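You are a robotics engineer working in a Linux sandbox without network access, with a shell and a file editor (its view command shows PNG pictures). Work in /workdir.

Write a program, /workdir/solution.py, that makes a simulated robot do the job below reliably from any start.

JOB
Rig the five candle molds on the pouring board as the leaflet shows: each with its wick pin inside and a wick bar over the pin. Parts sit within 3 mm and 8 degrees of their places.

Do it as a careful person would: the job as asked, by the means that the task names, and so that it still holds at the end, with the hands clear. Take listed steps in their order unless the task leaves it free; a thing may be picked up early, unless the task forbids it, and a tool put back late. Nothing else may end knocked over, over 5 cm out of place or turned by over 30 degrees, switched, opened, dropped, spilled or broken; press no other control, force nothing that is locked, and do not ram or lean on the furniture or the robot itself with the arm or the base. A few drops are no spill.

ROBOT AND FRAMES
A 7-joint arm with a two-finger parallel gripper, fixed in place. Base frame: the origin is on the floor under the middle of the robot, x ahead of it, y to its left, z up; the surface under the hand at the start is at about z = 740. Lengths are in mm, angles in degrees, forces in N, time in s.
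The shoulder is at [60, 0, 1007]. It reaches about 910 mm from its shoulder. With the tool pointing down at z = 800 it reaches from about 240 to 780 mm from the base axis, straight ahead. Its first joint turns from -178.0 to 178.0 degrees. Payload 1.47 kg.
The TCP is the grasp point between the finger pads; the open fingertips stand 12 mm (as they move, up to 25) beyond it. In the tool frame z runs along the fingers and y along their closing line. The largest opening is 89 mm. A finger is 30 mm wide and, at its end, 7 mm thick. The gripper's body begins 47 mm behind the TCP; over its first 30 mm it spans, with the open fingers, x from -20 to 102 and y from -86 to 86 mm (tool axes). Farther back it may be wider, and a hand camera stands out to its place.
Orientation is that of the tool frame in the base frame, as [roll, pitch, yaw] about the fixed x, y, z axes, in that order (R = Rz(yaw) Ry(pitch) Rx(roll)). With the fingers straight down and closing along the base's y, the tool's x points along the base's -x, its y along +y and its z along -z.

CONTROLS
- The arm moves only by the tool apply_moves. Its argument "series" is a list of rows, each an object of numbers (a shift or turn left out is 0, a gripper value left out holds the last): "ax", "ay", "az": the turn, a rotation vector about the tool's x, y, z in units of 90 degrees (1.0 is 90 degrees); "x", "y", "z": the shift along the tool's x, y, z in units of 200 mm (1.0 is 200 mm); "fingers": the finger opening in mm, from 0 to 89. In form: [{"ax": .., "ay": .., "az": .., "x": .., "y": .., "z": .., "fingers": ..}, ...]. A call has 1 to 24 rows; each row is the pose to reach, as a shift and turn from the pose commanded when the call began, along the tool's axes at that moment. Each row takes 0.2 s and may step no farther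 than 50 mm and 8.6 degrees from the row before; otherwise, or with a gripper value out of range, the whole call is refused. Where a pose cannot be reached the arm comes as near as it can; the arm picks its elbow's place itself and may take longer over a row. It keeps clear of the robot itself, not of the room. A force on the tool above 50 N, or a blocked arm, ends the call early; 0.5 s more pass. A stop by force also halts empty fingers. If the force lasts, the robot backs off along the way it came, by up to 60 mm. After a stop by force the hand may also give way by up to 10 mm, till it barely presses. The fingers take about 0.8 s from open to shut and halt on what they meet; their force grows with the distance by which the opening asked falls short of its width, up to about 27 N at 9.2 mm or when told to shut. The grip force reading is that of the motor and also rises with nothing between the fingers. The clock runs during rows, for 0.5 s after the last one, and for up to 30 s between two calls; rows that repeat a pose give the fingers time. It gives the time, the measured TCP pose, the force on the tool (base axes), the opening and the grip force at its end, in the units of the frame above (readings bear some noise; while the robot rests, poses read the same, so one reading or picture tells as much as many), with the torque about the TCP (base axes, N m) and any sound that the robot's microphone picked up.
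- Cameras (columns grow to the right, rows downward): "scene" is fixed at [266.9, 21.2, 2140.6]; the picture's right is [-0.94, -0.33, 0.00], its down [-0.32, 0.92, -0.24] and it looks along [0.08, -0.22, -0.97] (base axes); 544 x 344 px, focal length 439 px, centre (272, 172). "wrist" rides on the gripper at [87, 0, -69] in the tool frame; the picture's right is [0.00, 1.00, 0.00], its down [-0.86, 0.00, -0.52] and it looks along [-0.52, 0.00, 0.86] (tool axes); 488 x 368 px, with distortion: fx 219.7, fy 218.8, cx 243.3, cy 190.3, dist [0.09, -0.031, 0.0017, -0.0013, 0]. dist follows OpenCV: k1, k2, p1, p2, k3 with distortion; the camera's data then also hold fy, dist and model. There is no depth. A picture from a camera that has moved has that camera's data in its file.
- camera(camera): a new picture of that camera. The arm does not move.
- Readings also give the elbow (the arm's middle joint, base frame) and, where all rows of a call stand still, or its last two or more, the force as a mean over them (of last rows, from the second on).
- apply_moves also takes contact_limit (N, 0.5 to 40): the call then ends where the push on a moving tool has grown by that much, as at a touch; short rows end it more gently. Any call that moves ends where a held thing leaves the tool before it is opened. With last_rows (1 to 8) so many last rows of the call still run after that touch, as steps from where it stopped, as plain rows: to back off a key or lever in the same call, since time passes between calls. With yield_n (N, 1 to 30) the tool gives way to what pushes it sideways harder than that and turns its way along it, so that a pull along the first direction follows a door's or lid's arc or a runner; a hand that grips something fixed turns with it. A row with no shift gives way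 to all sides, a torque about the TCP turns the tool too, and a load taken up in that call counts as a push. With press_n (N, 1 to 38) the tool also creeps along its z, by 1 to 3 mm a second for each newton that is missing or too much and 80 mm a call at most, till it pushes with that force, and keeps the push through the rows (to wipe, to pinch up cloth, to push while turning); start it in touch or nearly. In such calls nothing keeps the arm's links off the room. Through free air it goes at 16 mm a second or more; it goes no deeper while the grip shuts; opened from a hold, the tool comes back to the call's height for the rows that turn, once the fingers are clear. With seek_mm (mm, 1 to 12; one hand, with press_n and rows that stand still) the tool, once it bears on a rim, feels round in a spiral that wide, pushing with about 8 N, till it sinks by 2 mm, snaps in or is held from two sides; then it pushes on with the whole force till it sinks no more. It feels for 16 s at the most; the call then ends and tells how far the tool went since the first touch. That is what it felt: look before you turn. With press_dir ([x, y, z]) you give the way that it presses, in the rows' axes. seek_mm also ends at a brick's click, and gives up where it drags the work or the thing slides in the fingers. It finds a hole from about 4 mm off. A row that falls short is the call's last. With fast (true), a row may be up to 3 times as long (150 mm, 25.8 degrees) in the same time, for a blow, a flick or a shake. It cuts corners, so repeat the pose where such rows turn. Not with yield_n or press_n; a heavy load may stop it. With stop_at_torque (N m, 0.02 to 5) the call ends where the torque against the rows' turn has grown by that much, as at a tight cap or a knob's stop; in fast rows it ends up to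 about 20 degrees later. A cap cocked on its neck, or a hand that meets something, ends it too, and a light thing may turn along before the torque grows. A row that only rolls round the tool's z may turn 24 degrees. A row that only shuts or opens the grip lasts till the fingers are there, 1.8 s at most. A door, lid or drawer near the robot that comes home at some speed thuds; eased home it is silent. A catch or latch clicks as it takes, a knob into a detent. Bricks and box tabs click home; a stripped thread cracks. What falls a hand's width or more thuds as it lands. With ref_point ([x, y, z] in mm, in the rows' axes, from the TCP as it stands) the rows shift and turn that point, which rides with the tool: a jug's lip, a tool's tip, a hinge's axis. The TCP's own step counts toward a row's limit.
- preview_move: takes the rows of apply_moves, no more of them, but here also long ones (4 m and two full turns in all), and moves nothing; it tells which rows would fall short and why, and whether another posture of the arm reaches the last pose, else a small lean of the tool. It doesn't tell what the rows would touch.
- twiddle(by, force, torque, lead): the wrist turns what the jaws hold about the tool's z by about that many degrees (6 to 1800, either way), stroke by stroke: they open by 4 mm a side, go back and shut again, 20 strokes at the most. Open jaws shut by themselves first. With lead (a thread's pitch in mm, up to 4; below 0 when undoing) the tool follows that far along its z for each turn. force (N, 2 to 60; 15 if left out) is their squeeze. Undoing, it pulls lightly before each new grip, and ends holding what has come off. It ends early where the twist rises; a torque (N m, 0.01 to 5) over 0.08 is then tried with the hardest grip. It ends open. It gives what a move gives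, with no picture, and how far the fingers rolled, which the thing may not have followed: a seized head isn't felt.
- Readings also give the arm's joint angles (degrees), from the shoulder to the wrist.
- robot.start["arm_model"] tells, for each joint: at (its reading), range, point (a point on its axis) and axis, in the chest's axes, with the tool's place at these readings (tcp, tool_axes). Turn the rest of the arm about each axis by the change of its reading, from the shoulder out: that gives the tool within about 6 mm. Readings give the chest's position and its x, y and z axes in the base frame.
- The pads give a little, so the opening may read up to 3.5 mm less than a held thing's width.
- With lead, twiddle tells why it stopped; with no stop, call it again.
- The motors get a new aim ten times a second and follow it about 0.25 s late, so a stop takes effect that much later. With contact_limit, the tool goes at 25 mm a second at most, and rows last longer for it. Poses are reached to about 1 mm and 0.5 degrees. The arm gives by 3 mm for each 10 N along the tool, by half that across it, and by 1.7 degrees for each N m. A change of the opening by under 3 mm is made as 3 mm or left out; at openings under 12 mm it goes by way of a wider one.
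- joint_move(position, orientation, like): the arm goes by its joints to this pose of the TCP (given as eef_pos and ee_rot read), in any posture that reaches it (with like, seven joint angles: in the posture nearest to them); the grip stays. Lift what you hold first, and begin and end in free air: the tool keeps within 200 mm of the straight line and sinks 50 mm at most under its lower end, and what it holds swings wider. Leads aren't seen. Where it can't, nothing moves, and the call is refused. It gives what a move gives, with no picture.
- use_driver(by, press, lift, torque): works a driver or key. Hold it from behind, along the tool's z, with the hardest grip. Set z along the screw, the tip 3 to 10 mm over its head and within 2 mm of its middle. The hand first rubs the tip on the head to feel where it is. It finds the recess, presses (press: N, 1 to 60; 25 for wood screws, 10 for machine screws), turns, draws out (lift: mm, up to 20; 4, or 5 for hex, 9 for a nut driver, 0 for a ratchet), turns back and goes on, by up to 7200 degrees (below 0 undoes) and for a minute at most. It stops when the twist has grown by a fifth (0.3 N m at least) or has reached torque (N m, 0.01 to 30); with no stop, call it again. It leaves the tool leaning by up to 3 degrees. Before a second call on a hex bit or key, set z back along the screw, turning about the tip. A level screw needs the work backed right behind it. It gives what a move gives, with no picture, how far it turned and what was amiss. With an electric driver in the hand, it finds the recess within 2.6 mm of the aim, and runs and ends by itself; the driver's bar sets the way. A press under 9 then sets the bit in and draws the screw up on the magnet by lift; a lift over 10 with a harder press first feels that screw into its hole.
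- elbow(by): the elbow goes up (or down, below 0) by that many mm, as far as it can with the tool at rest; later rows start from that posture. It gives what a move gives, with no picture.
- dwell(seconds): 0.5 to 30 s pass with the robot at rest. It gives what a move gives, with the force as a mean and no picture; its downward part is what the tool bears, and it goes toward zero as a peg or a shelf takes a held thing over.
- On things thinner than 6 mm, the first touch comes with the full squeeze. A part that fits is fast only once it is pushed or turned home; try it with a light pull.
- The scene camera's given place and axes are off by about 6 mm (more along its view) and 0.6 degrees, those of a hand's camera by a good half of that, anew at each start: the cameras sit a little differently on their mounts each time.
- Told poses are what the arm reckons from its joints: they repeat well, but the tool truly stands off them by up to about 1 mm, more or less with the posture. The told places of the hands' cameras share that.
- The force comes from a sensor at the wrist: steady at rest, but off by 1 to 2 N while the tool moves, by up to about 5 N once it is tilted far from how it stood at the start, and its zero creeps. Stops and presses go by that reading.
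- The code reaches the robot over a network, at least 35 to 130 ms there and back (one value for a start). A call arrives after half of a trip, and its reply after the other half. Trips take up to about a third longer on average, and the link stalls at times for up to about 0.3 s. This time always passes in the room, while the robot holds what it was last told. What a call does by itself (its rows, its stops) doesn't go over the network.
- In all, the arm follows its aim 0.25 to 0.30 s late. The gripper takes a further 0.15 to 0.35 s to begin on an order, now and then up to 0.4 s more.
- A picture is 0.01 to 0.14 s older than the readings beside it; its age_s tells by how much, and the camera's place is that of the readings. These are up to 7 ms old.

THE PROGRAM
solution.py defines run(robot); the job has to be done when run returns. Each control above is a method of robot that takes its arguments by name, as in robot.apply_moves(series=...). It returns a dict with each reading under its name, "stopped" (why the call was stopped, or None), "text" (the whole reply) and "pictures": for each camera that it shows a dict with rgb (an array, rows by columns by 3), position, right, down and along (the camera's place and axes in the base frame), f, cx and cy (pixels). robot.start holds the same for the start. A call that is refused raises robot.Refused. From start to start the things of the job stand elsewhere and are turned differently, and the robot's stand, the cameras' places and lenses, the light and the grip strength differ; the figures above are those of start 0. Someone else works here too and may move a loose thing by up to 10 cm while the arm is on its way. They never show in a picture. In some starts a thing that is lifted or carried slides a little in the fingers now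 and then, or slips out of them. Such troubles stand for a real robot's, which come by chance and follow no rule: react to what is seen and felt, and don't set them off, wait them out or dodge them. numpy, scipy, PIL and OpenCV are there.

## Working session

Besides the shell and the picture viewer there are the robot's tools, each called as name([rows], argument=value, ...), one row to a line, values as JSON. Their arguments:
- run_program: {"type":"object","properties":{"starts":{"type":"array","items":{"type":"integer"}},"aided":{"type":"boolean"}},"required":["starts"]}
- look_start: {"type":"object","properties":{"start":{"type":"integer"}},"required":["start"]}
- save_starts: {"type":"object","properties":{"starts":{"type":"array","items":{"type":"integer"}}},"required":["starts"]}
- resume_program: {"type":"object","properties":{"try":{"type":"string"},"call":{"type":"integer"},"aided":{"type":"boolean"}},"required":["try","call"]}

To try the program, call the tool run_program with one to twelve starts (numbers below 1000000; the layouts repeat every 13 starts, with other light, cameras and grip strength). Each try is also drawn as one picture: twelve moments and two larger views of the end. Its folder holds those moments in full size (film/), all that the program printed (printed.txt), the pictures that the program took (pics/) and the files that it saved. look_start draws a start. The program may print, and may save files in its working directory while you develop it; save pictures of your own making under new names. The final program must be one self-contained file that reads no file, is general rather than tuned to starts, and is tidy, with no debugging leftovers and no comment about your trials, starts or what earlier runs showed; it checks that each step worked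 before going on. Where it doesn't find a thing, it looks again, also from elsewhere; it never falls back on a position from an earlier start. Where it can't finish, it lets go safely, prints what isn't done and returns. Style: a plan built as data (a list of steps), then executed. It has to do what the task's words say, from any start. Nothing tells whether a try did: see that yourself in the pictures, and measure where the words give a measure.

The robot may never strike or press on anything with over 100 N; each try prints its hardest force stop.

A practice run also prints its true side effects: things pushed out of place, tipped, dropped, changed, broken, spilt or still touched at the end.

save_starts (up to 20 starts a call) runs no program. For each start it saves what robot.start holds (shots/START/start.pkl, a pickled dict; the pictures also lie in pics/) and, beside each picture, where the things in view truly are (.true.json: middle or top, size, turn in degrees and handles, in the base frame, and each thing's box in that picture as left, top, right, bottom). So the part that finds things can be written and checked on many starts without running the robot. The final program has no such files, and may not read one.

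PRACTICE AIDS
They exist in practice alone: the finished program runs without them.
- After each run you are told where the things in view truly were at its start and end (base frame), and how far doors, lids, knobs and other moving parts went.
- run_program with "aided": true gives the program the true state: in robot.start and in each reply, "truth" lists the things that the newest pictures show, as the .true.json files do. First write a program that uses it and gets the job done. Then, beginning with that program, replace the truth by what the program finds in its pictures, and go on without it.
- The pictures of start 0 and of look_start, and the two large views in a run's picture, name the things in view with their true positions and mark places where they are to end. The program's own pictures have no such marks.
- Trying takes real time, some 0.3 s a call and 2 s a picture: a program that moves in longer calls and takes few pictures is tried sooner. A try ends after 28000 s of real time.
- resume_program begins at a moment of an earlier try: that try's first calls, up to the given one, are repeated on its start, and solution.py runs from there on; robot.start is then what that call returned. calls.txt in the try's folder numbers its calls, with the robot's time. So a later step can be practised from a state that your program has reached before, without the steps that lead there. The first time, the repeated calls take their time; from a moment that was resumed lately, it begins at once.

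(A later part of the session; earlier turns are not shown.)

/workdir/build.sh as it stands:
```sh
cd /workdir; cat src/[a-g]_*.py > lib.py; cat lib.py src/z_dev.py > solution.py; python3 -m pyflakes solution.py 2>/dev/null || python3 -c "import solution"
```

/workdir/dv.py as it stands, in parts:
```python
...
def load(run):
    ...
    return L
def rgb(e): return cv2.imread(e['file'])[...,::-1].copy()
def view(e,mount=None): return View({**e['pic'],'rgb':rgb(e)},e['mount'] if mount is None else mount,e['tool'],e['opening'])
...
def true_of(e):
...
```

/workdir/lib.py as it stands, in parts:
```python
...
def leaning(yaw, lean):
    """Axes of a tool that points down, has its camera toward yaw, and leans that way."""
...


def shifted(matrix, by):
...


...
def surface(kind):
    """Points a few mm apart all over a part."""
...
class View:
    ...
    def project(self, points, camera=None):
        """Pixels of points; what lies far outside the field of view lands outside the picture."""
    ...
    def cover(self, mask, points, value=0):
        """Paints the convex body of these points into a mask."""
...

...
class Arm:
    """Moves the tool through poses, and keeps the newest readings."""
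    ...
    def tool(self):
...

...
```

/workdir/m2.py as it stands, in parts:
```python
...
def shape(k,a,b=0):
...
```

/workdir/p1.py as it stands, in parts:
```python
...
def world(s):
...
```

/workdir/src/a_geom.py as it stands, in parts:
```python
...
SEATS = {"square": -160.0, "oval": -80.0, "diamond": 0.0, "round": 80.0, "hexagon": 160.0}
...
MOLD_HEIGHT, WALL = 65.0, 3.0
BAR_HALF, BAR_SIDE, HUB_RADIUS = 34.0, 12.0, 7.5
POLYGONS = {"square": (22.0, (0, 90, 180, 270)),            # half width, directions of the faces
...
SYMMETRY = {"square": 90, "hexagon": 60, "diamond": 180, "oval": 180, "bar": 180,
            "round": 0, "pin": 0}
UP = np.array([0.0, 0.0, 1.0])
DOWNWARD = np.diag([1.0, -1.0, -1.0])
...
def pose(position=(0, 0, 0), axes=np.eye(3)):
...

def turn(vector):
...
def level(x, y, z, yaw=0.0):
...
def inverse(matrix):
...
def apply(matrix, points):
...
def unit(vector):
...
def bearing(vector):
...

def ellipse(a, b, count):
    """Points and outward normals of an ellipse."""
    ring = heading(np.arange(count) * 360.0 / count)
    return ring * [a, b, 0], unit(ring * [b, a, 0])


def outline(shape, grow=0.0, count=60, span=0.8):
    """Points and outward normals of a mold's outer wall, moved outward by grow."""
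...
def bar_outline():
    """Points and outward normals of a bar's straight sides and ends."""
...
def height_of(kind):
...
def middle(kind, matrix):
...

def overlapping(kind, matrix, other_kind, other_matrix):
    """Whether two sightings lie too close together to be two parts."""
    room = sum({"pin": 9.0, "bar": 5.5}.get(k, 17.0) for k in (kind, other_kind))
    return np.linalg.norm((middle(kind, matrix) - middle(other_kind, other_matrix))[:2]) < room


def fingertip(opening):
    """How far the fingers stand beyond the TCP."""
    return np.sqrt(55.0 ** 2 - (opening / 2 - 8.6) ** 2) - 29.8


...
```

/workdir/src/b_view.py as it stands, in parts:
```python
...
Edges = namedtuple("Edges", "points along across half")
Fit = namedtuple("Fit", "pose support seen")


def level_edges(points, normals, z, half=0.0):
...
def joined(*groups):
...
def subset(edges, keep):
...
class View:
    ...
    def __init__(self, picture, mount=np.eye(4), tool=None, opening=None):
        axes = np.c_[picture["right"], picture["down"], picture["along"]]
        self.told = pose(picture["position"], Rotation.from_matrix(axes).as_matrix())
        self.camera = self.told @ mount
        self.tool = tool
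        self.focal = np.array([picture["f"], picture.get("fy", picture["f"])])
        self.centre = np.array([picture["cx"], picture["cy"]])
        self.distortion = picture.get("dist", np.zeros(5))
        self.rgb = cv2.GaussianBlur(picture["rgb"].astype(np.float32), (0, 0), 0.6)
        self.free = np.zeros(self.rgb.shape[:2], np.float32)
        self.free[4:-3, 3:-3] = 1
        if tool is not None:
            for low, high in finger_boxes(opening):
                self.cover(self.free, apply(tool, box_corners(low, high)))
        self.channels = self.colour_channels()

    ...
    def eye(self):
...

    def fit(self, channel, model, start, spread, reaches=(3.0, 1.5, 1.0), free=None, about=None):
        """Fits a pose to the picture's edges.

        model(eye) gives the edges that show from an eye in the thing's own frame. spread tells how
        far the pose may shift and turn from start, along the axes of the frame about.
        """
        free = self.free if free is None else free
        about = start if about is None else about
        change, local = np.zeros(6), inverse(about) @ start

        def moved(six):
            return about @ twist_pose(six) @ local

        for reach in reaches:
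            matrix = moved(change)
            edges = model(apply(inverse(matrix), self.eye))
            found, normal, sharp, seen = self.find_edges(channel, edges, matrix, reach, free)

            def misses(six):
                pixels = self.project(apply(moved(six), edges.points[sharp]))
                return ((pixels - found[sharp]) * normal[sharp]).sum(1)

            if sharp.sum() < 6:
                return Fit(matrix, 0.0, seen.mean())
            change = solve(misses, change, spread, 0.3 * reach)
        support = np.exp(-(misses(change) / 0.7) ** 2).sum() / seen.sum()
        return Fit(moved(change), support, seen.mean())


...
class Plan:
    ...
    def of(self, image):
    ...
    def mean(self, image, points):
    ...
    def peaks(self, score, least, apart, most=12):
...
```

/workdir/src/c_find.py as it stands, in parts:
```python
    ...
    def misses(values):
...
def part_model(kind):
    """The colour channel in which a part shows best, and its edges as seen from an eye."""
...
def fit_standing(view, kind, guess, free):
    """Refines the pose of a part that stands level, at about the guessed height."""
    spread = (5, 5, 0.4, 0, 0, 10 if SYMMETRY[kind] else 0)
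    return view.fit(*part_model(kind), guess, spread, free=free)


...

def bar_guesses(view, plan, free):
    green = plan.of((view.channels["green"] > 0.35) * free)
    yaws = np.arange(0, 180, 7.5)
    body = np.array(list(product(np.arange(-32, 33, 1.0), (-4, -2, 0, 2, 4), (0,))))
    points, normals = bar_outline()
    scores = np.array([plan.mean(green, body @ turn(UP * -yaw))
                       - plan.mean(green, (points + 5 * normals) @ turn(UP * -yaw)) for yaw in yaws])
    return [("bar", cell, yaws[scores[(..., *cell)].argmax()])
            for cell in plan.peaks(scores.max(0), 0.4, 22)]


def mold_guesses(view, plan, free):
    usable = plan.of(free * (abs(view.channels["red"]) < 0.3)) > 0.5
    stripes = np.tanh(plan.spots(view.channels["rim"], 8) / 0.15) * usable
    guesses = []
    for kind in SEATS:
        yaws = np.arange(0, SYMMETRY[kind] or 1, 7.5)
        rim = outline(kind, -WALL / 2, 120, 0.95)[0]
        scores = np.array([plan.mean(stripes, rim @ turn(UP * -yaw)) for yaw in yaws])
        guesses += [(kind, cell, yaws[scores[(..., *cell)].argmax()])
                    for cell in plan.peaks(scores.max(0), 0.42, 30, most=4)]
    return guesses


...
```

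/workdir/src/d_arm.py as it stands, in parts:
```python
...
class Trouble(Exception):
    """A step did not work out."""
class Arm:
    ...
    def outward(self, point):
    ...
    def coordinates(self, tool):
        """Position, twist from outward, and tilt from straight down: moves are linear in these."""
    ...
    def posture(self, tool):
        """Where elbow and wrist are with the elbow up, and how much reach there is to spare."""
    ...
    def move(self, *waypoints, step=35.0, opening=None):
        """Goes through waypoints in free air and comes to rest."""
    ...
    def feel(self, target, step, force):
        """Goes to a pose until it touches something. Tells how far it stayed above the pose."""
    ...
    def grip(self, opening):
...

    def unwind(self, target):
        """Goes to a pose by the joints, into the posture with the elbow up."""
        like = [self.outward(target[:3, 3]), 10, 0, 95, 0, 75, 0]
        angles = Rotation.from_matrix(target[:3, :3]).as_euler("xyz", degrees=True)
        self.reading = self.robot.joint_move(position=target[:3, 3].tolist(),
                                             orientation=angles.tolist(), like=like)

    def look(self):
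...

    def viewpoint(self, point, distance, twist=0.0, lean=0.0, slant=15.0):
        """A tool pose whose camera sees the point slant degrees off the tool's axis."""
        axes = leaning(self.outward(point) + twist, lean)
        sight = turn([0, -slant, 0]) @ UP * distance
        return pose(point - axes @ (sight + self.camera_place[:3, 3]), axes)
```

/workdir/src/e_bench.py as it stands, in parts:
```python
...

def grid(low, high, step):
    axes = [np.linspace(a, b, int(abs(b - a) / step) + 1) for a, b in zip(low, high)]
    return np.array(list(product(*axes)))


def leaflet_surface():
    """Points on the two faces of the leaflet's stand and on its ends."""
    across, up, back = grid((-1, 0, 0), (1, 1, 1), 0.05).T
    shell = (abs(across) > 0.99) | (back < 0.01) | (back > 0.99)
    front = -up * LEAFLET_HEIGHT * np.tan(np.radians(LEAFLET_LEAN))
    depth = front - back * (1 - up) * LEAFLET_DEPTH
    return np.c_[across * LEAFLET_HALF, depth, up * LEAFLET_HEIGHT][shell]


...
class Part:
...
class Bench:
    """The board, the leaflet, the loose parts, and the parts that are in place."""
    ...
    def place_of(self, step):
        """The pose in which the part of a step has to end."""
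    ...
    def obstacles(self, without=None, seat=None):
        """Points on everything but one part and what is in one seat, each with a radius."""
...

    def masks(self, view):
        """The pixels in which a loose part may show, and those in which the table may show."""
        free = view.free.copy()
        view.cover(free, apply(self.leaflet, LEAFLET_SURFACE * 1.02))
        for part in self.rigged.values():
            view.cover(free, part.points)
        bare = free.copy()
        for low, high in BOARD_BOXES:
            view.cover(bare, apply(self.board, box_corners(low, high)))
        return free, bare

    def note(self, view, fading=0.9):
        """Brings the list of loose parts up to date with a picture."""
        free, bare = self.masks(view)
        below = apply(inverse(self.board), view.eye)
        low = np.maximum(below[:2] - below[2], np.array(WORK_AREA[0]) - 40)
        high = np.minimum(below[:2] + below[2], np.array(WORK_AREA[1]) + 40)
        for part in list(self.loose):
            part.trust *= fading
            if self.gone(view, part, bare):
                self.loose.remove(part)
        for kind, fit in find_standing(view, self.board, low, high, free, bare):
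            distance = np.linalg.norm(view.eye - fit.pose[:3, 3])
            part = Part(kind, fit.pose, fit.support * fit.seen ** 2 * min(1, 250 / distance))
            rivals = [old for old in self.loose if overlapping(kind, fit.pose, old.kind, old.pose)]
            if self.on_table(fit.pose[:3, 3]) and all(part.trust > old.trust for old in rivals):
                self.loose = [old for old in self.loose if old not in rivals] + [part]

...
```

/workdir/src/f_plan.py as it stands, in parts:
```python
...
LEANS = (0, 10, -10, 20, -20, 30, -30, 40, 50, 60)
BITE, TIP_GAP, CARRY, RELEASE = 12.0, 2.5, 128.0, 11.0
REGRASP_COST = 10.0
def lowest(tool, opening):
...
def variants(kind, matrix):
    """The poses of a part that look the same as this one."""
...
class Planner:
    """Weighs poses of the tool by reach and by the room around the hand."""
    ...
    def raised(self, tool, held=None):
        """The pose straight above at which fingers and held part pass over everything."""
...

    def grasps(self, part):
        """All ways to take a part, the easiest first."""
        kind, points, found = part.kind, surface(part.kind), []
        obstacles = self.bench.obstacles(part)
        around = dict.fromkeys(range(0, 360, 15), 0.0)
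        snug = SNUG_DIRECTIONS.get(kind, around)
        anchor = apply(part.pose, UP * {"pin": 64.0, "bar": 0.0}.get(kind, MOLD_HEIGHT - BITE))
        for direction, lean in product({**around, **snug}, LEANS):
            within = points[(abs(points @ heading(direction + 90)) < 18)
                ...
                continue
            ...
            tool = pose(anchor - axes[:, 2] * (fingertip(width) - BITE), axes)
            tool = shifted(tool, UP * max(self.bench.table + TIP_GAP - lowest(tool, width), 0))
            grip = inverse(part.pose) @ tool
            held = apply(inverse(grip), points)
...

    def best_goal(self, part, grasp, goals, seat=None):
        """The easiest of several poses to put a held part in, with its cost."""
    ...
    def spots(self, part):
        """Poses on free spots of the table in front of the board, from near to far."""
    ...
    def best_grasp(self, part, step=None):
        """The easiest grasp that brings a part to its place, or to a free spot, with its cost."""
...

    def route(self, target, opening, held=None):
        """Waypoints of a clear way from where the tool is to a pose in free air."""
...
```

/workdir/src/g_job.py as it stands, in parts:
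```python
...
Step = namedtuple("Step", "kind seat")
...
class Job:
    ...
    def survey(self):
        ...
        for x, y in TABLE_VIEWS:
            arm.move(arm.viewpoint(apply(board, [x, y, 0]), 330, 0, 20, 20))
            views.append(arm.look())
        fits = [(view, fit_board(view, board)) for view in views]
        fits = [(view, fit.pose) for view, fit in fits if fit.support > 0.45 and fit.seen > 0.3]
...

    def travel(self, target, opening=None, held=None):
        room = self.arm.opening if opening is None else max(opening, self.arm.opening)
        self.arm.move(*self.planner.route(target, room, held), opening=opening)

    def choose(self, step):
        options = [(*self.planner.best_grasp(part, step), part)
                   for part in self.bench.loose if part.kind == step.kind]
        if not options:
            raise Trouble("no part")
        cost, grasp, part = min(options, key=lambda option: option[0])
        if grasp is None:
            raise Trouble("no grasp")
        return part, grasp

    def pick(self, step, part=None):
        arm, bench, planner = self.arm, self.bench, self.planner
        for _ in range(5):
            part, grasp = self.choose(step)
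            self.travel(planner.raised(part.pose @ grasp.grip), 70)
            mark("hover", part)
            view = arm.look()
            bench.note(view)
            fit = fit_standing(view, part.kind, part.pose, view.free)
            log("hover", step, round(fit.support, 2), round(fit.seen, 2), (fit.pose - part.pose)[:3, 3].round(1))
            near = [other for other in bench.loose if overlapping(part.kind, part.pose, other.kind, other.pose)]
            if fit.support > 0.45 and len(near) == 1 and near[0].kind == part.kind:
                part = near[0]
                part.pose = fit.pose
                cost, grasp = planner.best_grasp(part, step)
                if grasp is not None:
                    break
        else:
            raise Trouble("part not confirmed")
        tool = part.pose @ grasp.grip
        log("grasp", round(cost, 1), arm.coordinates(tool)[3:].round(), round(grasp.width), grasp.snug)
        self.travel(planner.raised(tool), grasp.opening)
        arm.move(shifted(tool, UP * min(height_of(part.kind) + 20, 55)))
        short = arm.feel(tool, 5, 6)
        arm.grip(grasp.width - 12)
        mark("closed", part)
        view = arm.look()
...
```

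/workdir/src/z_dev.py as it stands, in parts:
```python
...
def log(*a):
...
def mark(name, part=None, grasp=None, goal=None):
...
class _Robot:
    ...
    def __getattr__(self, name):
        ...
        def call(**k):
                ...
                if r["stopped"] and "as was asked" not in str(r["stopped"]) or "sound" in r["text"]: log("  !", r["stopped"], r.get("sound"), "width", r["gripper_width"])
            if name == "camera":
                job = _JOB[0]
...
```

```bash
cd /workdir && python3 - <<'EOF'
s=open('src/b_view.py').read()
s=s.replace('''        self.free = np.zeros(self.rgb.shape[:2], np.float32)
        self.free[4:-3, 3:-3] = 1
''','''        self.whole = np.zeros(self.rgb.shape[:2], np.float32)
        self.whole[4:-3, 3:-3] = 1
        self.free = self.whole.copy()
''')
s=s.replace('''    def fit(self, channel, model, start, spread, reaches=(3.0, 1.5, 1.0), free=None, about=None):''','''    def fit(self, channel, model, start, spread, reaches=(3.0, 1.5, 1.0), free=None, about=None,
            change=np.zeros(6)):''')
s=s.replace('''far the pose may shift and turn from start, along the axes of the frame about.
''','''far the pose may shift and turn from start, along the axes of the frame about; the search
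        begins at change.
''')
s=s.replace('''        change, local = np.zeros(6), inverse(about) @ start
''','''        local = inverse(about) @ start
''')
s=s.replace("support = np.exp(-(misses(change) / 0.7) ** 2).sum() / seen.sum()","support = np.exp(-(misses(change) / BLUR.get(channel, 0.7)) ** 2).sum() / seen.sum()")
s=s.replace('''Fit = namedtuple("Fit", "pose support seen")
''','''Fit = namedtuple("Fit", "pose support seen")
BLUR = {"bar": 1.2}
''')
open('src/b_view.py','w').write(s)
s=open('src/c_find.py').read()
old=s[s.index('def bar_guesses'):s.index('def mold_guesses')]
new='''def bar_guesses(view, plan, free):
    green = plan.of((view.channels["green"] > 0.35) * free)
    yaws = np.arange(0, 180, 7.5)
    body = grid((-32, -4, 0), (32, 4, 0), 1.0)
    points, normals = bar_outline()
    around = np.r_[points + 4 * normals, *[(points + 3 * normals)[normals[:, 0] != 0]] * 2]
    scores = np.array([plan.mean(green, body @ turn(UP * -yaw))
                       - plan.mean(green, around @ turn(UP * -yaw)) for yaw in yaws])
    return [("bar", cell, yaws[scores[(..., *cell)].argmax()])
            for cell in plan.peaks(scores.max(0), 0.4, 22)]


'''
s=s.replace(old,new)
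s=s.replace("return view.fit(*part_model(kind), guess, spread, free=free)","return view.fit(*part_model(kind), guess, spread, (4.0, 3.0, 1.5, 1.2), free)")
s+='''

def fit_held(view, kind, expected):
    """The pose of a held part, which may have slid or tipped in the fingers since it was taken."""
    channel, model = part_model(kind)
    if kind in SEATS:
        points, normals = outline(kind)
        rim = model(None)

        def model(eye):
            facing = (unit((eye - points) * [1, 1, 0]) * normals).sum(1) > 0.3
            return joined(rim, subset(level_edges(points, normals, 0.0), facing))

    pads = apply(view.tool, UP * (fingertip(17.0) - BITE))
    about = level(*pads, bearing(view.tool[:3, 1]) + 90)
    spread = (1.5, 0.7, 6, 0.3, 2.0, 2.0 if SYMMETRY[kind] else 0)
    free = view.free if kind == "pin" else view.whole
    fits = [view.fit(channel, model, expected, spread, (3.0, 2.0, 1.2), free, about, -drop * np.eye(6)[2])
            for drop in np.arange(0, min(height_of(kind), 30), 3.0)]
    return max(fits, key=lambda fit: fit.support)
'''
open('src/c_find.py','w').write(s)
s=open('src/e_bench.py').read()
g=s[s.index('def grid('):s.index('def leaflet_surface')]
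s=s.replace(g,''); open('src/e_bench.py','w').write(s)
s=open('src/a_geom.py').read()
s=s.replace('def ellipse(',g+'def ellipse(',1)
old=s[s.index('def overlapping('):s.index('def fingertip(')]
new='''def overlapping(kind, matrix, other_kind, other_matrix):
    """Whether two sightings lie too close together to be two parts."""
    cores = [apply(m, grid((-24, 0, 6), (24, 0, 6), 4) if k == "bar" else [UP * height_of(k) / 2])
             for k, m in ((kind, matrix), (other_kind, other_matrix))]
    room = sum({"pin": 9.0, "bar": 4.5}.get(k, 17.0) for k in (kind, other_kind))
    return np.linalg.norm((cores[0][:, None] - cores[1])[..., :2], axis=2).min() < room


'''
s=s.replace(old,new)
s=s.replace("BAR_HALF, BAR_SIDE, HUB_RADIUS = 34.0, 12.0, 7.5","BAR_HALF, BAR_SIDE, HUB_RADIUS = 33.7, 12.0, 7.5")
s=s.replace('UP = np.array([0.0, 0.0, 1.0])','BITE = 12.0\nUP = np.array([0.0, 0.0, 1.0])')
open('src/a_geom.py','w').write(s)
s=open('src/f_plan.py').read().replace("BITE, TIP_GAP, CARRY, RELEASE = 12.0, 2.5, 128.0, 11.0","TIP_GAP, CARRY, RELEASE = 2.5, 128.0, 11.0")
open('src/f_plan.py','w').write(s)
EOF
sh build.sh; cat > e4.py <<'EOF'
from dv import *
for run in sys.argv[1:]:
    L=load(run); print('==',run); line=''
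    for e in L[13:]:
        if not e.get('kind'): continue
        if e['name']=='closed':
            v=view(e); f=fit_standing(v,e['kind'],e['part'],v.free if e['kind']=='pin' else v.whole); grip=inverse(f.pose)@e['tool']
            print(line); line=f"{e['n']:3d} {e['kind'][:5]:5s}"
        elif e['name'] in('lifted','over','low','down'):
            v=view(e); f=fit_held(v,e['kind'],e['tool']@inverse(grip))
        else: continue
        t=true_of(e); R=turn(UP*bearing(e['tool'][:3,0])).T
        d=R@(t['centre']-middle(e['kind'],f.pose)); d[2]-=740-e['board'][2,3]
        s=R@(f.pose[:3,3]-(e['tool']@inverse(grip))[:3,3])
        line+=f" |{e['name'][:3]} {f.support:.2f} e{d[0]:4.1f},{d[1]:4.1f},{d[2]:4.1f}"+(f" s{s[0]:4.1f},{s[2]:4.1f}" if e['name']!='closed' else '')
    print(line)
EOF
python3 e4.py 008_start0 008_start1
```

```text
== 008_start0

 34 pin   |clo 0.94 e-0.5, 0.7, 0.0 |lif 0.94 e-0.1,-0.1, 0.9 s-0.8,-1.1 |ove 0.96 e-0.9, 1.1, 0.3 s 0.0, 0.2 |low 0.96 e-1.2, 1.2,-1.2 s 0.3, 1.0 |dow 0.96 e-1.1, 1.5,-1.1 s 0.4, 1.1
 52 pin   |clo 0.94 e-0.8, 1.1, 0.1 |lif 0.94 e-0.7, 0.7, 0.8 s-0.8,-0.8 |ove 0.95 e-1.2, 0.9,-0.9 s 0.9,-3.0 |low 0.95 e-1.5, 0.3,-1.2 s 0.6,-2.7 |dow 0.96 e-1.3, 0.4,-1.3 s 0.2,-1.9
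 70 pin   |clo 0.96 e-0.6, 0.3, 0.1 |lif 0.93 e 0.1,-0.2, 0.7 s-0.7,-0.5 |ove 0.96 e-0.7, 0.3,-0.3 s 0.0, 0.5 |low 0.96 e-1.1, 1.0,-1.4 s 0.6, 1.5 |dow 0.97 e-1.5, 0.8,-1.9 s 0.5, 1.9
 88 pin   |clo 0.86 e 0.3, 1.4, 0.0 |lif 0.78 e 0.5, 1.5,-1.0 s 0.0, 1.4 |ove 0.88 e-1.0, 1.1, 0.6 s 0.5,-0.7 |low 0.93 e-0.3, 1.4, 0.0 s 0.5, 0.0 |dow 0.91 e-0.8, 1.3,-0.5 s 0.6, 0.5
106 pin   |clo 0.84 e-0.2, 1.3, 0.1 |lif 0.63 e 0.0, 1.4, 0.9 s-1.1,-0.7 |ove 0.91 e-0.4, 1.1,-0.2 s 0.2, 0.3 |low 0.90 e-0.5, 1.7,-0.3 s 0.0, 0.2 |dow 0.90 e-0.7, 0.9,-1.0 s 0.2, 0.9
124 squar |clo 0.19 e-74.8,-6.7,-0.4
136 squar |clo 0.90 e 0.1, 0.2, 0.5 |lif 0.67 e 1.5,-0.3, 1.1 s-1.6,-0.4 |ove 0.68 e-0.6, 0.0, 0.3 s 0.1, 0.4 |low 0.84 e-0.4, 0.1, 0.5 s 0.3,-6.2 |dow 0.77 e 1.2,-0.7, 1.7 s-2.6,-7.1
154 oval  |clo 0.64 e-0.7, 0.3, 0.6 |lif 0.54 e-0.7,-0.5, 1.2 s-0.1,-1.1 |ove 0.79 e-0.5,-0.4,-0.0 s 0.3, 0.3 |low 0.79 e-0.7,-0.7,-0.1 s 0.0, 0.1 |dow 0.78 e-0.3,-0.8, 0.2 s-0.4, 0.4
172 diamo |clo 0.84 e-0.9,-0.1, 0.7 |lif 0.59 e 0.3, 0.3, 0.5 s-1.4,-0.6 |ove 0.78 e-1.2, 0.3,-0.0 s-0.1, 0.1 |low 0.87 e-0.5, 0.5, 0.1 s 0.9,-2.8 |dow 0.88 e-0.6, 0.4, 1.0 s 1.0,-2.8
190 round |clo 0.81 e-0.0, 1.0, 0.7 |lif 0.58 e 0.7, 0.2, 0.1 s-1.2,-0.4 |ove 0.78 e 0.2, 0.3,-0.1 s-0.3,-0.0 |low 0.84 e 0.3, 0.9,-0.1 s-0.1,-0.0 |dow 0.73 e 0.2, 0.6, 0.7 s-0.5,-0.0
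208 hexag |clo 0.87 e-0.4, 0.2, 0.7 |lif 0.63 e 1.2, 0.1, 0.9 s-2.3,-0.8 |ove 0.67 e 0.6, 0.5,-0.0 s 0.0, 0.2 |low 0.80 e 0.5, 0.6,-0.2 s 0.0, 0.4 |dow 0.90 e 1.8, 1.1, 1.6 s-2.2,-0.8
226 bar   |clo 0.70 e-0.0, 0.5, 0.2 |lif 0.84 e 0.4, 0.4, 0.4 s-0.8, 0.1 |ove 0.88 e 1.5, 0.8, 1.4 s-0.9, 0.4 |low 0.90 e 1.4, 0.6, 1.7 s-1.0, 0.4 |dow 0.85 e 1.0, 1.0, 1.0 s-0.7, 0.5
245 bar   |clo 0.78 e-0.3,-0.6, 0.1 |lif 0.94 e 0.2, 0.1, 1.3 s-1.0,-1.4 |ove 0.88 e 1.1, 0.3, 1.8 s-0.5, 0.4 |low 0.83 e 0.3, 0.4, 1.4 s-0.3, 0.6 |dow 0.80 e 1.1, 0.5, 1.4 s-0.3, 0.3
264 bar   |clo 0.66 e-0.8, 0.3, 0.1 |lif 0.87 e-0.5,-0.1, 0.7 s-0.5,-0.4 |ove 0.85 e 1.2, 0.8, 0.9 s-0.5,-0.9 |low 0.83 e 0.3, 1.1,-0.3 s-0.0, 0.0 |dow 0.81 e 0.2, 0.4, 0.6 s-0.2,-0.5
283 bar   |clo 0.74 e 0.7, 0.5, 0.3 |lif 0.94 e 1.6, 0.4, 1.0 s-1.1,-0.8 |ove 0.87 e 0.4, 0.4, 1.0 s-0.1, 0.3 |low 0.83 e-0.5, 0.5, 0.2 s-0.2, 0.6 |dow 0.84 e 0.0, 0.6, 0.9 s-0.1, 0.1
338 bar   |clo 0.75 e 1.1, 0.7, 0.2 |lif 0.92 e 1.6, 0.6, 1.3 s-0.5,-0.6 |ove 0.83 e-0.2, 0.1, 0.3 s-0.1,-0.1 |low 0.80 e-0.5, 0.2,-0.2 s 0.4, 0.7 |dow 0.83 e-0.8, 0.7, 0.1 s-0.0, 0.1
== 008_start1

 34 pin   |clo 0.96 e 0.4, 0.5, 0.1 |lif 0.96 e 0.5, 0.1, 0.4 s-0.1,-0.3 |ove 0.96 e-0.6, 0.2,-0.4 s 0.3, 0.9 |low 0.94 e-0.4, 0.7,-2.5 s 0.6,-12.7 |dow 0.94 e 0.1, 0.3,-2.6 s 0.3,-12.5
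 52 pin   |clo 0.92 e 0.3, 0.7, 0.1 |lif 0.90 e 1.1, 0.8, 0.8 s-0.6,-1.1 |ove 0.96 e 0.2,-0.0,-0.2 s 0.3, 0.4 |low 0.95 e-0.1, 0.7,-1.0 s 0.8, 1.3 |dow 0.96 e-0.0, 0.7,-1.6 s 1.0, 1.8
 70 pin   |clo 0.95 e 0.8, 0.6, 0.0 |lif 0.95 e 0.4,-0.1, 0.8 s-0.3,-0.6 |ove 0.95 e 0.3, 0.8, 0.3 s 0.3,-0.0 |low 0.96 e-0.2, 0.5,-0.7 s 0.6, 1.1 |dow 0.94 e-0.3, 0.1,-1.3 s 0.9, 2.0
 88 pin   |clo 0.96 e 0.0, 0.4, 0.0 |lif 0.95 e 0.1, 0.2, 1.3 s-0.8,-0.5 |ove 0.95 e-0.2, 0.1,-0.3 s-0.3, 0.3 |low 0.95 e-0.8, 0.5,-0.7 s 0.5, 1.2 |dow 0.96 e-0.1, 0.3,-1.4 s 0.9, 1.7
106 pin   |clo 0.85 e 0.0, 0.7, 0.0 |lif 0.77 e 0.8,-0.1,-1.1 s-0.5, 0.8 |ove 0.82 e 0.1, 0.7,-0.1 s 0.3, 0.2 |low 0.81 e-0.1, 0.1,-0.7 s 0.3, 0.4 |dow 0.84 e 0.1, 0.6,-0.9 s-0.0, 0.7
124 squar |clo 0.74 e 1.0,-0.3, 0.7 |lif 0.56 e 2.6, 0.1, 1.0 s-2.3,-1.1 |ove 0.72 e-0.4, 0.6, 0.3 s 0.2, 0.2 |low 0.78 e-0.1, 0.7, 0.2 s 0.1, 0.1 |dow 0.69 e 1.2, 1.0, 1.2 s-1.0,-0.5
143 oval  |clo 0.79 e 0.4,-0.4, 0.5 |lif 0.48 e 0.3,-0.8,-0.6 s 0.3, 0.7 |ove 0.72 e-0.3, 1.0,-0.1 s-0.2, 0.2 |low 0.85 e-0.8, 0.8, 0.6 s 0.1, 0.2 |dow 0.82 e 0.3, 0.4, 1.4 s-1.8,-0.7
161 diamo |clo 0.76 e 0.6,-0.4, 0.7 |lif 0.49 e 0.1,-0.1, 0.1 s-0.9,-0.0 |ove 0.67 e 0.2, 0.5, 0.1 s-0.8,-0.1 |low 0.88 e 0.5, 0.7, 0.5 s-0.2,-0.1 |dow 0.89 e 1.6, 0.2, 1.7 s-2.4,-0.8
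179 round |clo 0.79 e 0.9, 0.2, 0.6 |lif 0.40 e 0.3,-0.1,-0.1 s-0.8, 0.4 |ove 0.60 e 0.8,-0.1, 0.5 s 0.0,-0.2 |low 0.80 e 0.7,-0.2, 0.2 s-0.0, 0.2 |dow 0.79 e 1.8,-0.3, 1.6 s-1.8,-0.8
197 hexag |clo 0.75 e 0.6,-0.0, 0.6 |lif 0.55 e 1.3, 0.3, 1.1 s-1.9,-0.6 |ove 0.79 e 1.2, 0.1, 0.4 s-0.5, 0.2 |low 0.85 e 0.2,-0.4, 0.2 s-0.3, 0.4 |dow 0.69 e 1.0,-0.2, 0.9 s-0.9, 0.0
215 bar   |clo 0.86 e 0.7, 0.1, 0.1 |lif 0.90 e 1.7, 0.2, 0.4 s-0.7,-0.8 |ove 0.95 e 1.4, 0.2, 0.8 s-0.8,-0.8 |low 0.92 e 0.5,-0.2, 0.3 s-0.1,-0.5 |dow 0.91 e 0.8, 0.0, 0.3 s-0.3,-0.4
234 bar   |clo 0.73 e-0.3, 0.7, 0.2 |lif 0.92 e 1.6, 0.4, 1.3 s-0.9,-1.4 |ove 0.94 e 1.7,-0.2, 1.0 s-1.0,-0.4 |low 0.93 e 1.0, 0.6, 1.0 s-0.4,-0.4 |dow 0.92 e 0.8,-0.0, 0.3 s-0.2,-0.2
253 bar   |clo 0.77 e 0.7,-0.3, 0.4 |lif 0.90 e 1.4,-0.6, 1.3 s-0.7,-1.3 |ove 0.86 e 1.0, 0.3,-0.2 s-0.1, 1.3 |low 0.88 e-0.1, 0.0, 0.3 s 0.6, 1.5 |dow 0.88 e 1.2, 0.5, 0.3 s-0.0, 1.2
272 bar   |clo 0.51 e 0.4, 0.1,-0.0 |lif 0.90 e 0.6, 0.0,-0.8 s-0.5, 0.6 |ove 0.93 e 0.7, 0.8, 0.1 s-0.5,-0.4 |low 0.89 e 0.5,-0.0, 0.6 s-0.2,-0.3 |dow 0.87 e 0.5,-0.2, 0.5 s-0.5,-0.6
291 bar   |clo 0.78 e 0.7, 0.5,-0.1 |lif 0.90 e 0.9,-0.0,-0.1 s 0.0,-0.1 |ove 0.89 e 0.5, 0.3,-0.6 s 0.4, 0.5 |low 0.86 e 0.0, 0.8,-1.2 s 0.2, 0.8 |dow 0.85 e 0.3, 0.7,-1.0 s 0.4, 1.1
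```

```bash
cd /workdir && python3 - <<'EOF'
import sys; sys.path.insert(0,'/workdir')
from dv import *
class R: pass
for s in (0,1):
    r=R(); r.start=pickle.load(open(f'shots/{s}/start.pkl','rb')); arm=Arm(r); print(arm.camera_place)
    L=load(f'008_start{s}'); D={}
    for e in L:
        p=e['pic']; told=pose(p['position'],Rotation.from_matrix(np.c_[p['right'],p['down'],p['along']]).as_matrix())
        t=told@inverse(arm.camera_place); d=inverse(e['tool'])@t
        D.setdefault(e['name'],[]).append([*d[:3,3],np.degrees(np.linalg.norm(Rotation.from_matrix(d[:3,:3]).as_rotvec()))])
    for k,v in D.items(): print(k,np.mean(v,0),np.std(v,0))
    print({k:v for k,v in p.items()})
    # arrival error at 'low'
    for e in L:
        if e['name']=='low':
            p=e['pic']; told=pose(p['position'],Rotation.from_matrix(np.c_[p['right'],p['down'],p['along']]).as_matrix()); t=told@inverse(arm.camera_place)
            tgt=e['goal']@e['grip']; print((e['tool']-tgt)[:2,3],(t-tgt)[:2,3],end=' ; ')
    print()
EOF
```

```text
[[ -0.    -0.86  -0.52  86.28]
 [  1.    -0.     0.    -0.4 ]
 [ -0.    -0.52   0.86 -69.35]
 [  0.     0.     0.     1.  ]]
look [0.5  0.41 0.12 0.1 ] [0.15 0.15 0.23 0.02]
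hover [0.55 0.4  0.03 0.08] [0.15 0.18 0.2  0.03]
closed [0.52 0.37 0.04 0.09] [0.11 0.15 0.17 0.02]
lifted [0.46 0.35 0.03 0.09] [0.16 0.13 0.19 0.04]
over [0.5  0.24 0.09 0.1 ] [0.16 0.18 0.17 0.04]
low [0.42 0.34 0.05 0.09] [0.16 0.23 0.11 0.04]
down [ 0.54  0.29 -0.05  0.08] [0.17 0.18 0.16 0.03]
left [0.6  0.43 0.07 0.09] [0.2  0.16 0.14 0.03]
trouble [ 0.46  0.57 -0.04  0.08] [0.11 0.04 0.16 0.03]
trouble2 [ 0.53  0.4  -0.05  0.07] [0.17 0.15 0.06 0.01]
{'position': array([ 641.7, -391.9,  963. ]), 'right': array([-0.72, -0.69, -0.  ]), 'down': array([-0.59,  0.62,  0.52]), 'along': array([-0.36,  0.37, -0.86]), 'f': 219.7, 'cx': 243.3, 'cy': 190.3, 'fy': 218.8, 'dist': array([ 0.09, -0.03,  0.  , -0.  ,  0.  ]), 'model': 'radial', 'age_s': 0.043}
[0.51 0.13] [ 0.34 -0.37] ; [0.05 0.3 ] [-0.52 -0.71] ; [ 0.21 -0.21] [ 0.31 -0.42] ; [ 0.35 -0.04] [ 0.5  -0.46] ; [-0.86  0.04] [-0.82 -0.55] ; [ 0.76 -0.07] [ 0.38 -0.16] ; [-0.05 -0.66] [-0.26 -0.83] ; [-0.41 -0.68] [-0.58 -1.06] ; [-0.03  0.82] [0.34 0.3 ] ; [-0.02  0.53] [0.34 0.06] ; [0.11 0.08] [ 0.33 -0.68] ; [0.89 0.45] [ 1.07 -0.04] ; [ 0.17 -0.81] [ 0.51 -1.35] ; [ 0.55 -0.45] [ 0.48 -0.84] ; [ 0.02 -0.19] [ 0.19 -0.96] ; 
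[[ -0.    -0.86  -0.52  86.6 ]
 [  1.    -0.     0.    -0.1 ]
 [ -0.    -0.52   0.86 -69.  ]
 [  0.     0.     0.     1.  ]]
look [ 0.05  0.16 -0.44  0.11] [0.19 0.21 0.19 0.03]
hover [-0.03  0.1  -0.42  0.12] [0.19 0.18 0.28 0.03]
closed [-0.01  0.13 -0.41  0.1 ] [0.13 0.19 0.13 0.03]
lifted [-0.04  0.09 -0.44  0.11] [0.13 0.15 0.15 0.03]
over [ 0.    0.14 -0.5   0.1 ] [0.14 0.17 0.17 0.04]
low [-0.    0.07 -0.45  0.11] [0.16 0.16 0.13 0.03]
down [ 0.04  0.14 -0.47  0.11] [0.15 0.16 0.13 0.02]
left [-0.07  0.07 -0.4   0.11] [0.18 0.14 0.2  0.03]
{'position': array([ 591.5, -337.6, 1004.6]), 'right': array([-0.7 , -0.71,  0.  ]), 'down': array([-0.7 ,  0.7 , -0.15]), 'along': array([ 0.1 , -0.1 , -0.99]), 'f': 219.7, 'cx': 243.3, 'cy': 190.3, 'fy': 218.8, 'dist': array([ 0.09, -0.03,  0.  , -0.  ,  0.  ]), 'model': 'radial', 'age_s': 0.048}
[0.05 1.02] [-0.1   0.85] ; [-0.33 -0.  ] [-0.19  0.11] ; [-0.78 -0.07] [-0.81 -0.04] ; [ 0.09 -0.19] [ 0.09 -0.27] ; [-0.21 -0.58] [-0.49 -0.41] ; [-0.44 -0.32] [-0.42 -0.39] ; [-0.15  0.42] [-0.53  0.32] ; [-0.1  0.3] [-0.11  0.19] ; [-0.08  0.48] [-0.21  0.38] ; [-0.01  0.69] [-0.03  0.62] ; [ 0.07 -0.08] [-0.06 -0.07] ; [-0.1  -0.09] [-0.51 -0.36] ; [0.61 0.57] [0.45 0.39] ; [ 0.15 -0.02] [0.24 0.12] ; [ 0.05 -0.69] [-0.28 -0.3 ] ; 
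```

```bash
cd /workdir && python3 - <<'EOF'
s=open('src/d_arm.py').read()
s=s.replace('''    def unwind(self, target):''','''    def lift_elbow(self):
        """Brings the elbow back up where it has wandered off to the side."""
        if np.linalg.norm(self.posture(self.tool).elbow - self.reading["elbow"]) > 60:
            self.reading = self.robot.elbow(by=100)

    def unwind(self, target):''')
old=s[s.index('    def viewpoint('):]
new='''    def viewpoint(self, point, distance, twist=0.0, lean=0.0, slant=15.0):
        """A tool pose within reach whose camera sees the point slant degrees off the tool's axis."""
        sight = turn([0, -slant, 0]) @ UP * distance
        for more in range(0, 40, 5):
            axes = leaning(self.outward(point) + twist, lean + more)
            tool = pose(point - axes @ (sight + self.camera_place[:3, 3]), axes)
            if self.posture(tool).spare > 15:
                break
        return tool
'''
s=s.replace(old,new)
open('src/d_arm.py','w').write(s)
s=open('src/c_find.py').read()
s=s.replace('''    spread = (1.5, 0.7, 6, 0.3, 2.0, 2.0 if SYMMETRY[kind] else 0)
    free = view.free if kind == "pin" else view.whole
''','''    spread = (0.8, 0.7, 8, 0.3, 0.8, 0) if kind == "pin" else (1.5, 0.7, 6, 0.3, 2.0, 2.0)
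    free = view.free if kind == "pin" else view.whole
''')
open('src/c_find.py','w').write(s)
s=open('src/f_plan.py').read()
s=s.replace('''            tool = shifted(tool, UP * max(self.bench.table + TIP_GAP - lowest(tool, width), 0))
''','''            tips = lowest(tool, width if direction in snug else 17.0)
            tool = shifted(tool, UP * max(part.pose[2, 3] + TIP_GAP - tips, 0))
''')
s=s.replace("TIP_GAP, CARRY, RELEASE = 2.5, 128.0, 11.0","TIP_GAP, CARRY, RELEASE = 3.0, 128.0, 9.0")
s=s.replace('''    def grasps(self, part):
        """All ways to take a part, the easiest first."""''','''    def grasps(self, part, bench=None):
        """All ways to take a part, the easiest first."""''').replace("obstacles = self.bench.obstacles(part)\n        around","obstacles = (bench or self.bench).obstacles(part)\n        around")
s=s.replace('''    def route(''','''    def cramped(self, part, steps):
        """Whether a part will be hard to take once these steps are done."""
        later = Bench(self.bench.board, self.bench.leaflet)
        later.rigged = {step: Part(step.kind, later.place_of(step)) for step in steps}
        now, then = (min((grasp.cost for grasp in self.grasps(part, bench) if grasp.snug), default=np.inf)
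                     for bench in (Bench(later.board, later.leaflet), later))
        return then > now + 3

    def route(''')
open('src/f_plan.py','w').write(s)
s=open('src/e_bench.py').read()
s=s.replace("def masks(self, view):","def masks(self, view, held=None):").replace('''        for part in self.rigged.values():
            view.cover(free, part.points)
''','''        for part in filter(None, (held, *self.rigged.values())):
            view.cover(free, part.points)
''').replace("def note(self, view, fading=0.9):","def note(self, view, fading=0.9, held=None):").replace("free, bare = self.masks(view)","free, bare = self.masks(view, held)")
open('src/e_bench.py','w').write(s)

s=open('src/g_job.py').read()
s=s.replace('''            arm.move(arm.viewpoint(apply(board, [x, y, 0]), 330, 0, 20, 20))
''','''            arm.move(arm.viewpoint(apply(board, [x, y, 0]), 330, 0, 20, 20))
            arm.lift_elbow()
''')
old=s[s.index('    def travel('):]
new='''    def travel(self, target, opening=None, held=None):
        room = self.arm.opening if opening is None else max(opening, self.arm.opening)
        self.arm.move(*self.planner.route(target, room, held), opening=opening)
        self.arm.lift_elbow()

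    def choose(self, parts, step):
        options = [(*self.planner.best_grasp(part, step), part) for part in parts]
        if not options:
            raise Trouble("no part")
        cost, grasp, part = min(options, key=lambda option: option[0])
        if grasp is None:
            raise Trouble("no grasp")
        log("choose", part.kind, apply(inverse(self.bench.board), part.pose[:3, 3]).round(), round(cost, 1), len(parts))
        return part, grasp

    def pick(self, part, grasp, step):
        arm, bench, planner = self.arm, self.bench, self.planner
        self.travel(planner.raised(part.pose @ grasp.grip), 70)
        mark("hover", part)
        view = arm.look()
        part.trust = 0.0
        bench.note(view)
        near = [other for other in bench.loose if overlapping(part.kind, part.pose, other.kind, other.pose)]
        if [other.kind for other in near] != [part.kind]:
            raise Trouble("the part is not where it was")
        part = near[0]
        fit = fit_standing(view, part.kind, part.pose, view.free)
        log("hover", step, round(fit.support, 2), round(fit.seen, 2), (fit.pose - part.pose)[:3, 3].round(1))
        if fit.support < 0.4:
            bench.loose.remove(part)
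            raise Trouble("the part is not confirmed")
        part.pose = fit.pose
        part, grasp = self.choose([part], step)
        tool = part.pose @ grasp.grip
        log("grasp", arm.coordinates(tool)[3:].round(), round(grasp.width), grasp.snug)
        self.travel(planner.raised(tool), grasp.opening)
        short = arm.feel(tool, 8, 6)
        mark("around", part)
        view = arm.look()
        fit = fit_standing(view, part.kind, part.pose, view.free if part.kind == "pin" else view.whole)
        log("around", round(short, 1), round(fit.support, 2), round(fit.seen, 2), (fit.pose - part.pose)[:3, 3].round(1))
        if short > 3 or fit.support < 0.3 and fit.seen > 0.3:
            raise Trouble("the part is not between the fingers")
        arm.grip(0)
        mark("closed", part)
        view = arm.look()
        yaws = [0] if grasp.snug else range(-45, 46, 5)
        fit = max((fit_standing(view, part.kind, part.pose @ level(0, 0, 0, yaw), view.free if part.kind == "pin" else view.whole) for yaw in yaws), key=lambda fit: fit.support)
        log("closed", arm.opening, arm.reading["grasp_force"], round(fit.support, 2), round(fit.seen, 2), (fit.pose - part.pose)[:3, 3].round(1))
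        if arm.opening < 2:
            raise Trouble("missed")
        if fit.support > 0.4:
            part.pose = fit.pose
        bench.loose.remove(part)
        grasp = grasp._replace(grip=inverse(part.pose) @ arm.tool, width=arm.opening)
        held = apply(inverse(grasp.grip), surface(part.kind))
        arm.move(planner.raised(arm.tool, held), step=20)
        return part, grasp

    def watch(self, part, grasp, name, goal):
        """Looks how the part sits in the fingers now."""
        mark(name, part, grasp, goal)
        view = self.arm.look()
        expected = self.arm.tool @ inverse(grasp.grip)
        fit = fit_held(view, part.kind, expected)
        slid = np.linalg.norm(view.project(fit.pose[:3, 3]) - view.project(expected[:3, 3]))
        log(name, round(fit.support, 2), round(slid, 1), (fit.pose - expected)[:3, 3].round(1))
        if fit.support > 0.45 and slid > 0.7:
            grasp = grasp._replace(grip=inverse(fit.pose) @ self.arm.tool)
        part.pose = self.arm.tool @ inverse(grasp.grip)
        return grasp, view

    def put(self, part, grasp, step):
        arm, bench, planner = self.arm, self.bench, self.planner
        held = apply(inverse(grasp.grip), surface(part.kind))
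        cost = np.inf
        if step and grasp.snug:
            cost, goal = planner.best_goal(part, grasp, variants(part.kind, bench.place_of(step)), step.seat)
        direct = cost < REGRASP_COST
        if not direct:
            cost, goal = planner.best_goal(part, grasp, planner.spots(part))
        self.travel(planner.raised(goal @ grasp.grip, held), None, held)
        grasp, view = self.watch(part, grasp, "over", goal)
        gap = {"bar": 28, "pin": 11}.get(part.kind, 15) if direct else 10
        for attempt in range(4):
            short = arm.feel(shifted(goal @ grasp.grip, UP * gap), 8, 5)
            grasp, view = self.watch(part, grasp, "low", goal)
            tool = goal @ grasp.grip
            arm.move(shifted(tool, UP * gap), step=10)
            depth = min(3, lowest(tool, arm.opening) - goal[2, 3] - 1.2)
            arm.feel(shifted(tool, -UP * depth), 1.2, 4)
            touched = bool(arm.reading["stopped"])
            grasp, view = self.watch(part, grasp, "down", goal)
            height = part.pose[2, 3] - goal[2, 3]
            log("height", direct, round(short, 1), round(height, 1), touched, arm.reading["ft_force"], arm.opening)
            if arm.opening < 2:
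                raise Trouble("lost")
            if height < 3.8:
                break
            arm.move(shifted(arm.tool, UP * max(gap - height, 4)), step=10)
        else:
            raise Trouble("does not go in")
        arm.grip(arm.opening + (7 if part.kind == "bar" else RELEASE + 2))
        arm.move(planner.raised(arm.tool), step=15)
        arm.move(shifted(arm.tool, UP * 25), opening=70)
        part.pose = goal
        mark("left", part, grasp, goal)
        view = arm.look()
        fit = fit_standing(view, part.kind, goal, view.free)
        log("left", round(fit.support, 2), round(fit.seen, 2), (inverse(goal) @ fit.pose)[:3, 3].round(1), round(bearing((inverse(goal) @ fit.pose)[:3, 0]), 1))
        if direct:
            bench.rigged[step] = part
        else:
            bench.loose.append(part)

    def recover(self, trouble):
        log("TROUBLE", trouble, apply(inverse(self.bench.board), self.arm.tool[:3, 3]).round())
        self.robot.dwell(seconds=1.5)
        mark("trouble")
        self.arm.look()
        self.arm.grip(self.arm.opening + 10)
        self.arm.move(shifted(self.planner.raised(self.arm.tool), UP * 30))
        self.arm.grip(80)
        mark("trouble2")
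        self.bench.note(self.arm.look())

    def rig(self, step):
        for _ in range(4):
            try:
                part, grasp = self.choose([part for part in self.bench.loose if part.kind == step.kind], step)
                self.put(*self.pick(part, grasp, step), step)
            except Trouble as trouble:
                self.recover(trouble)
            if step in self.bench.rigged:
                return True

    def make_room(self, steps):
        for _ in range(6):
            parts = [part for part in self.bench.loose if part.kind != "pin" and self.planner.cramped(
                part, [step for step in steps if step.kind != "bar" and step.kind != part.kind])]
            if not parts:
                return
            try:
                self.put(*self.pick(*self.choose(parts, None), None), None)
            except Trouble as trouble:
                self.recover(trouble)


def run(robot):
    job = Job(robot)
    job.survey()
    steps = [Step(kind or seat, seat) for kind in ("pin", None, "bar") for seat in SEATS]
    job.make_room(steps)
    for step in steps:
        if not job.rig(step):
            break
'''
s=s.replace(old,new)
open('src/g_job.py','w').write(s)
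s=open('src/z_dev.py').read()
s=s.replace('''            if name == "camera":''','''            if name == "elbow": log("  elbow", np.round(r["joint angles"][:3]), r["stopped"])
            if name == "camera":''')
open('src/z_dev.py','w').write(s)
EOF
sh build.sh; cat > p2.py <<'EOF'
from p1 import *
steps=[Step(k or seat,seat) for k in ('pin',None,'bar') for seat in SEATS]
for s in range(12):
    arm,B=world(s); P=Planner(arm,B); t=time.time()
    c=[p for p in B.loose if p.kind!='pin' and P.cramped(p,[st for st in steps if st.kind not in('bar',p.kind)])]
    print(s,round(time.time()-t),[(p.kind,*apply(inverse(B.board),p.pose[:3,3])[:2].round().astype(int).tolist(),round(float(P.best_grasp(p)[0]),1)) for p in c])
EOF
python3 p2.py
```

```text
0 6 []
1 6 []
2 6 []
3 8 []
4 8 [('bar', -192, -108, 13.8)]
5 8 []
6 8 []
7 7 []
8 8 []
9 7 []
10 7 []
11 8 []
```

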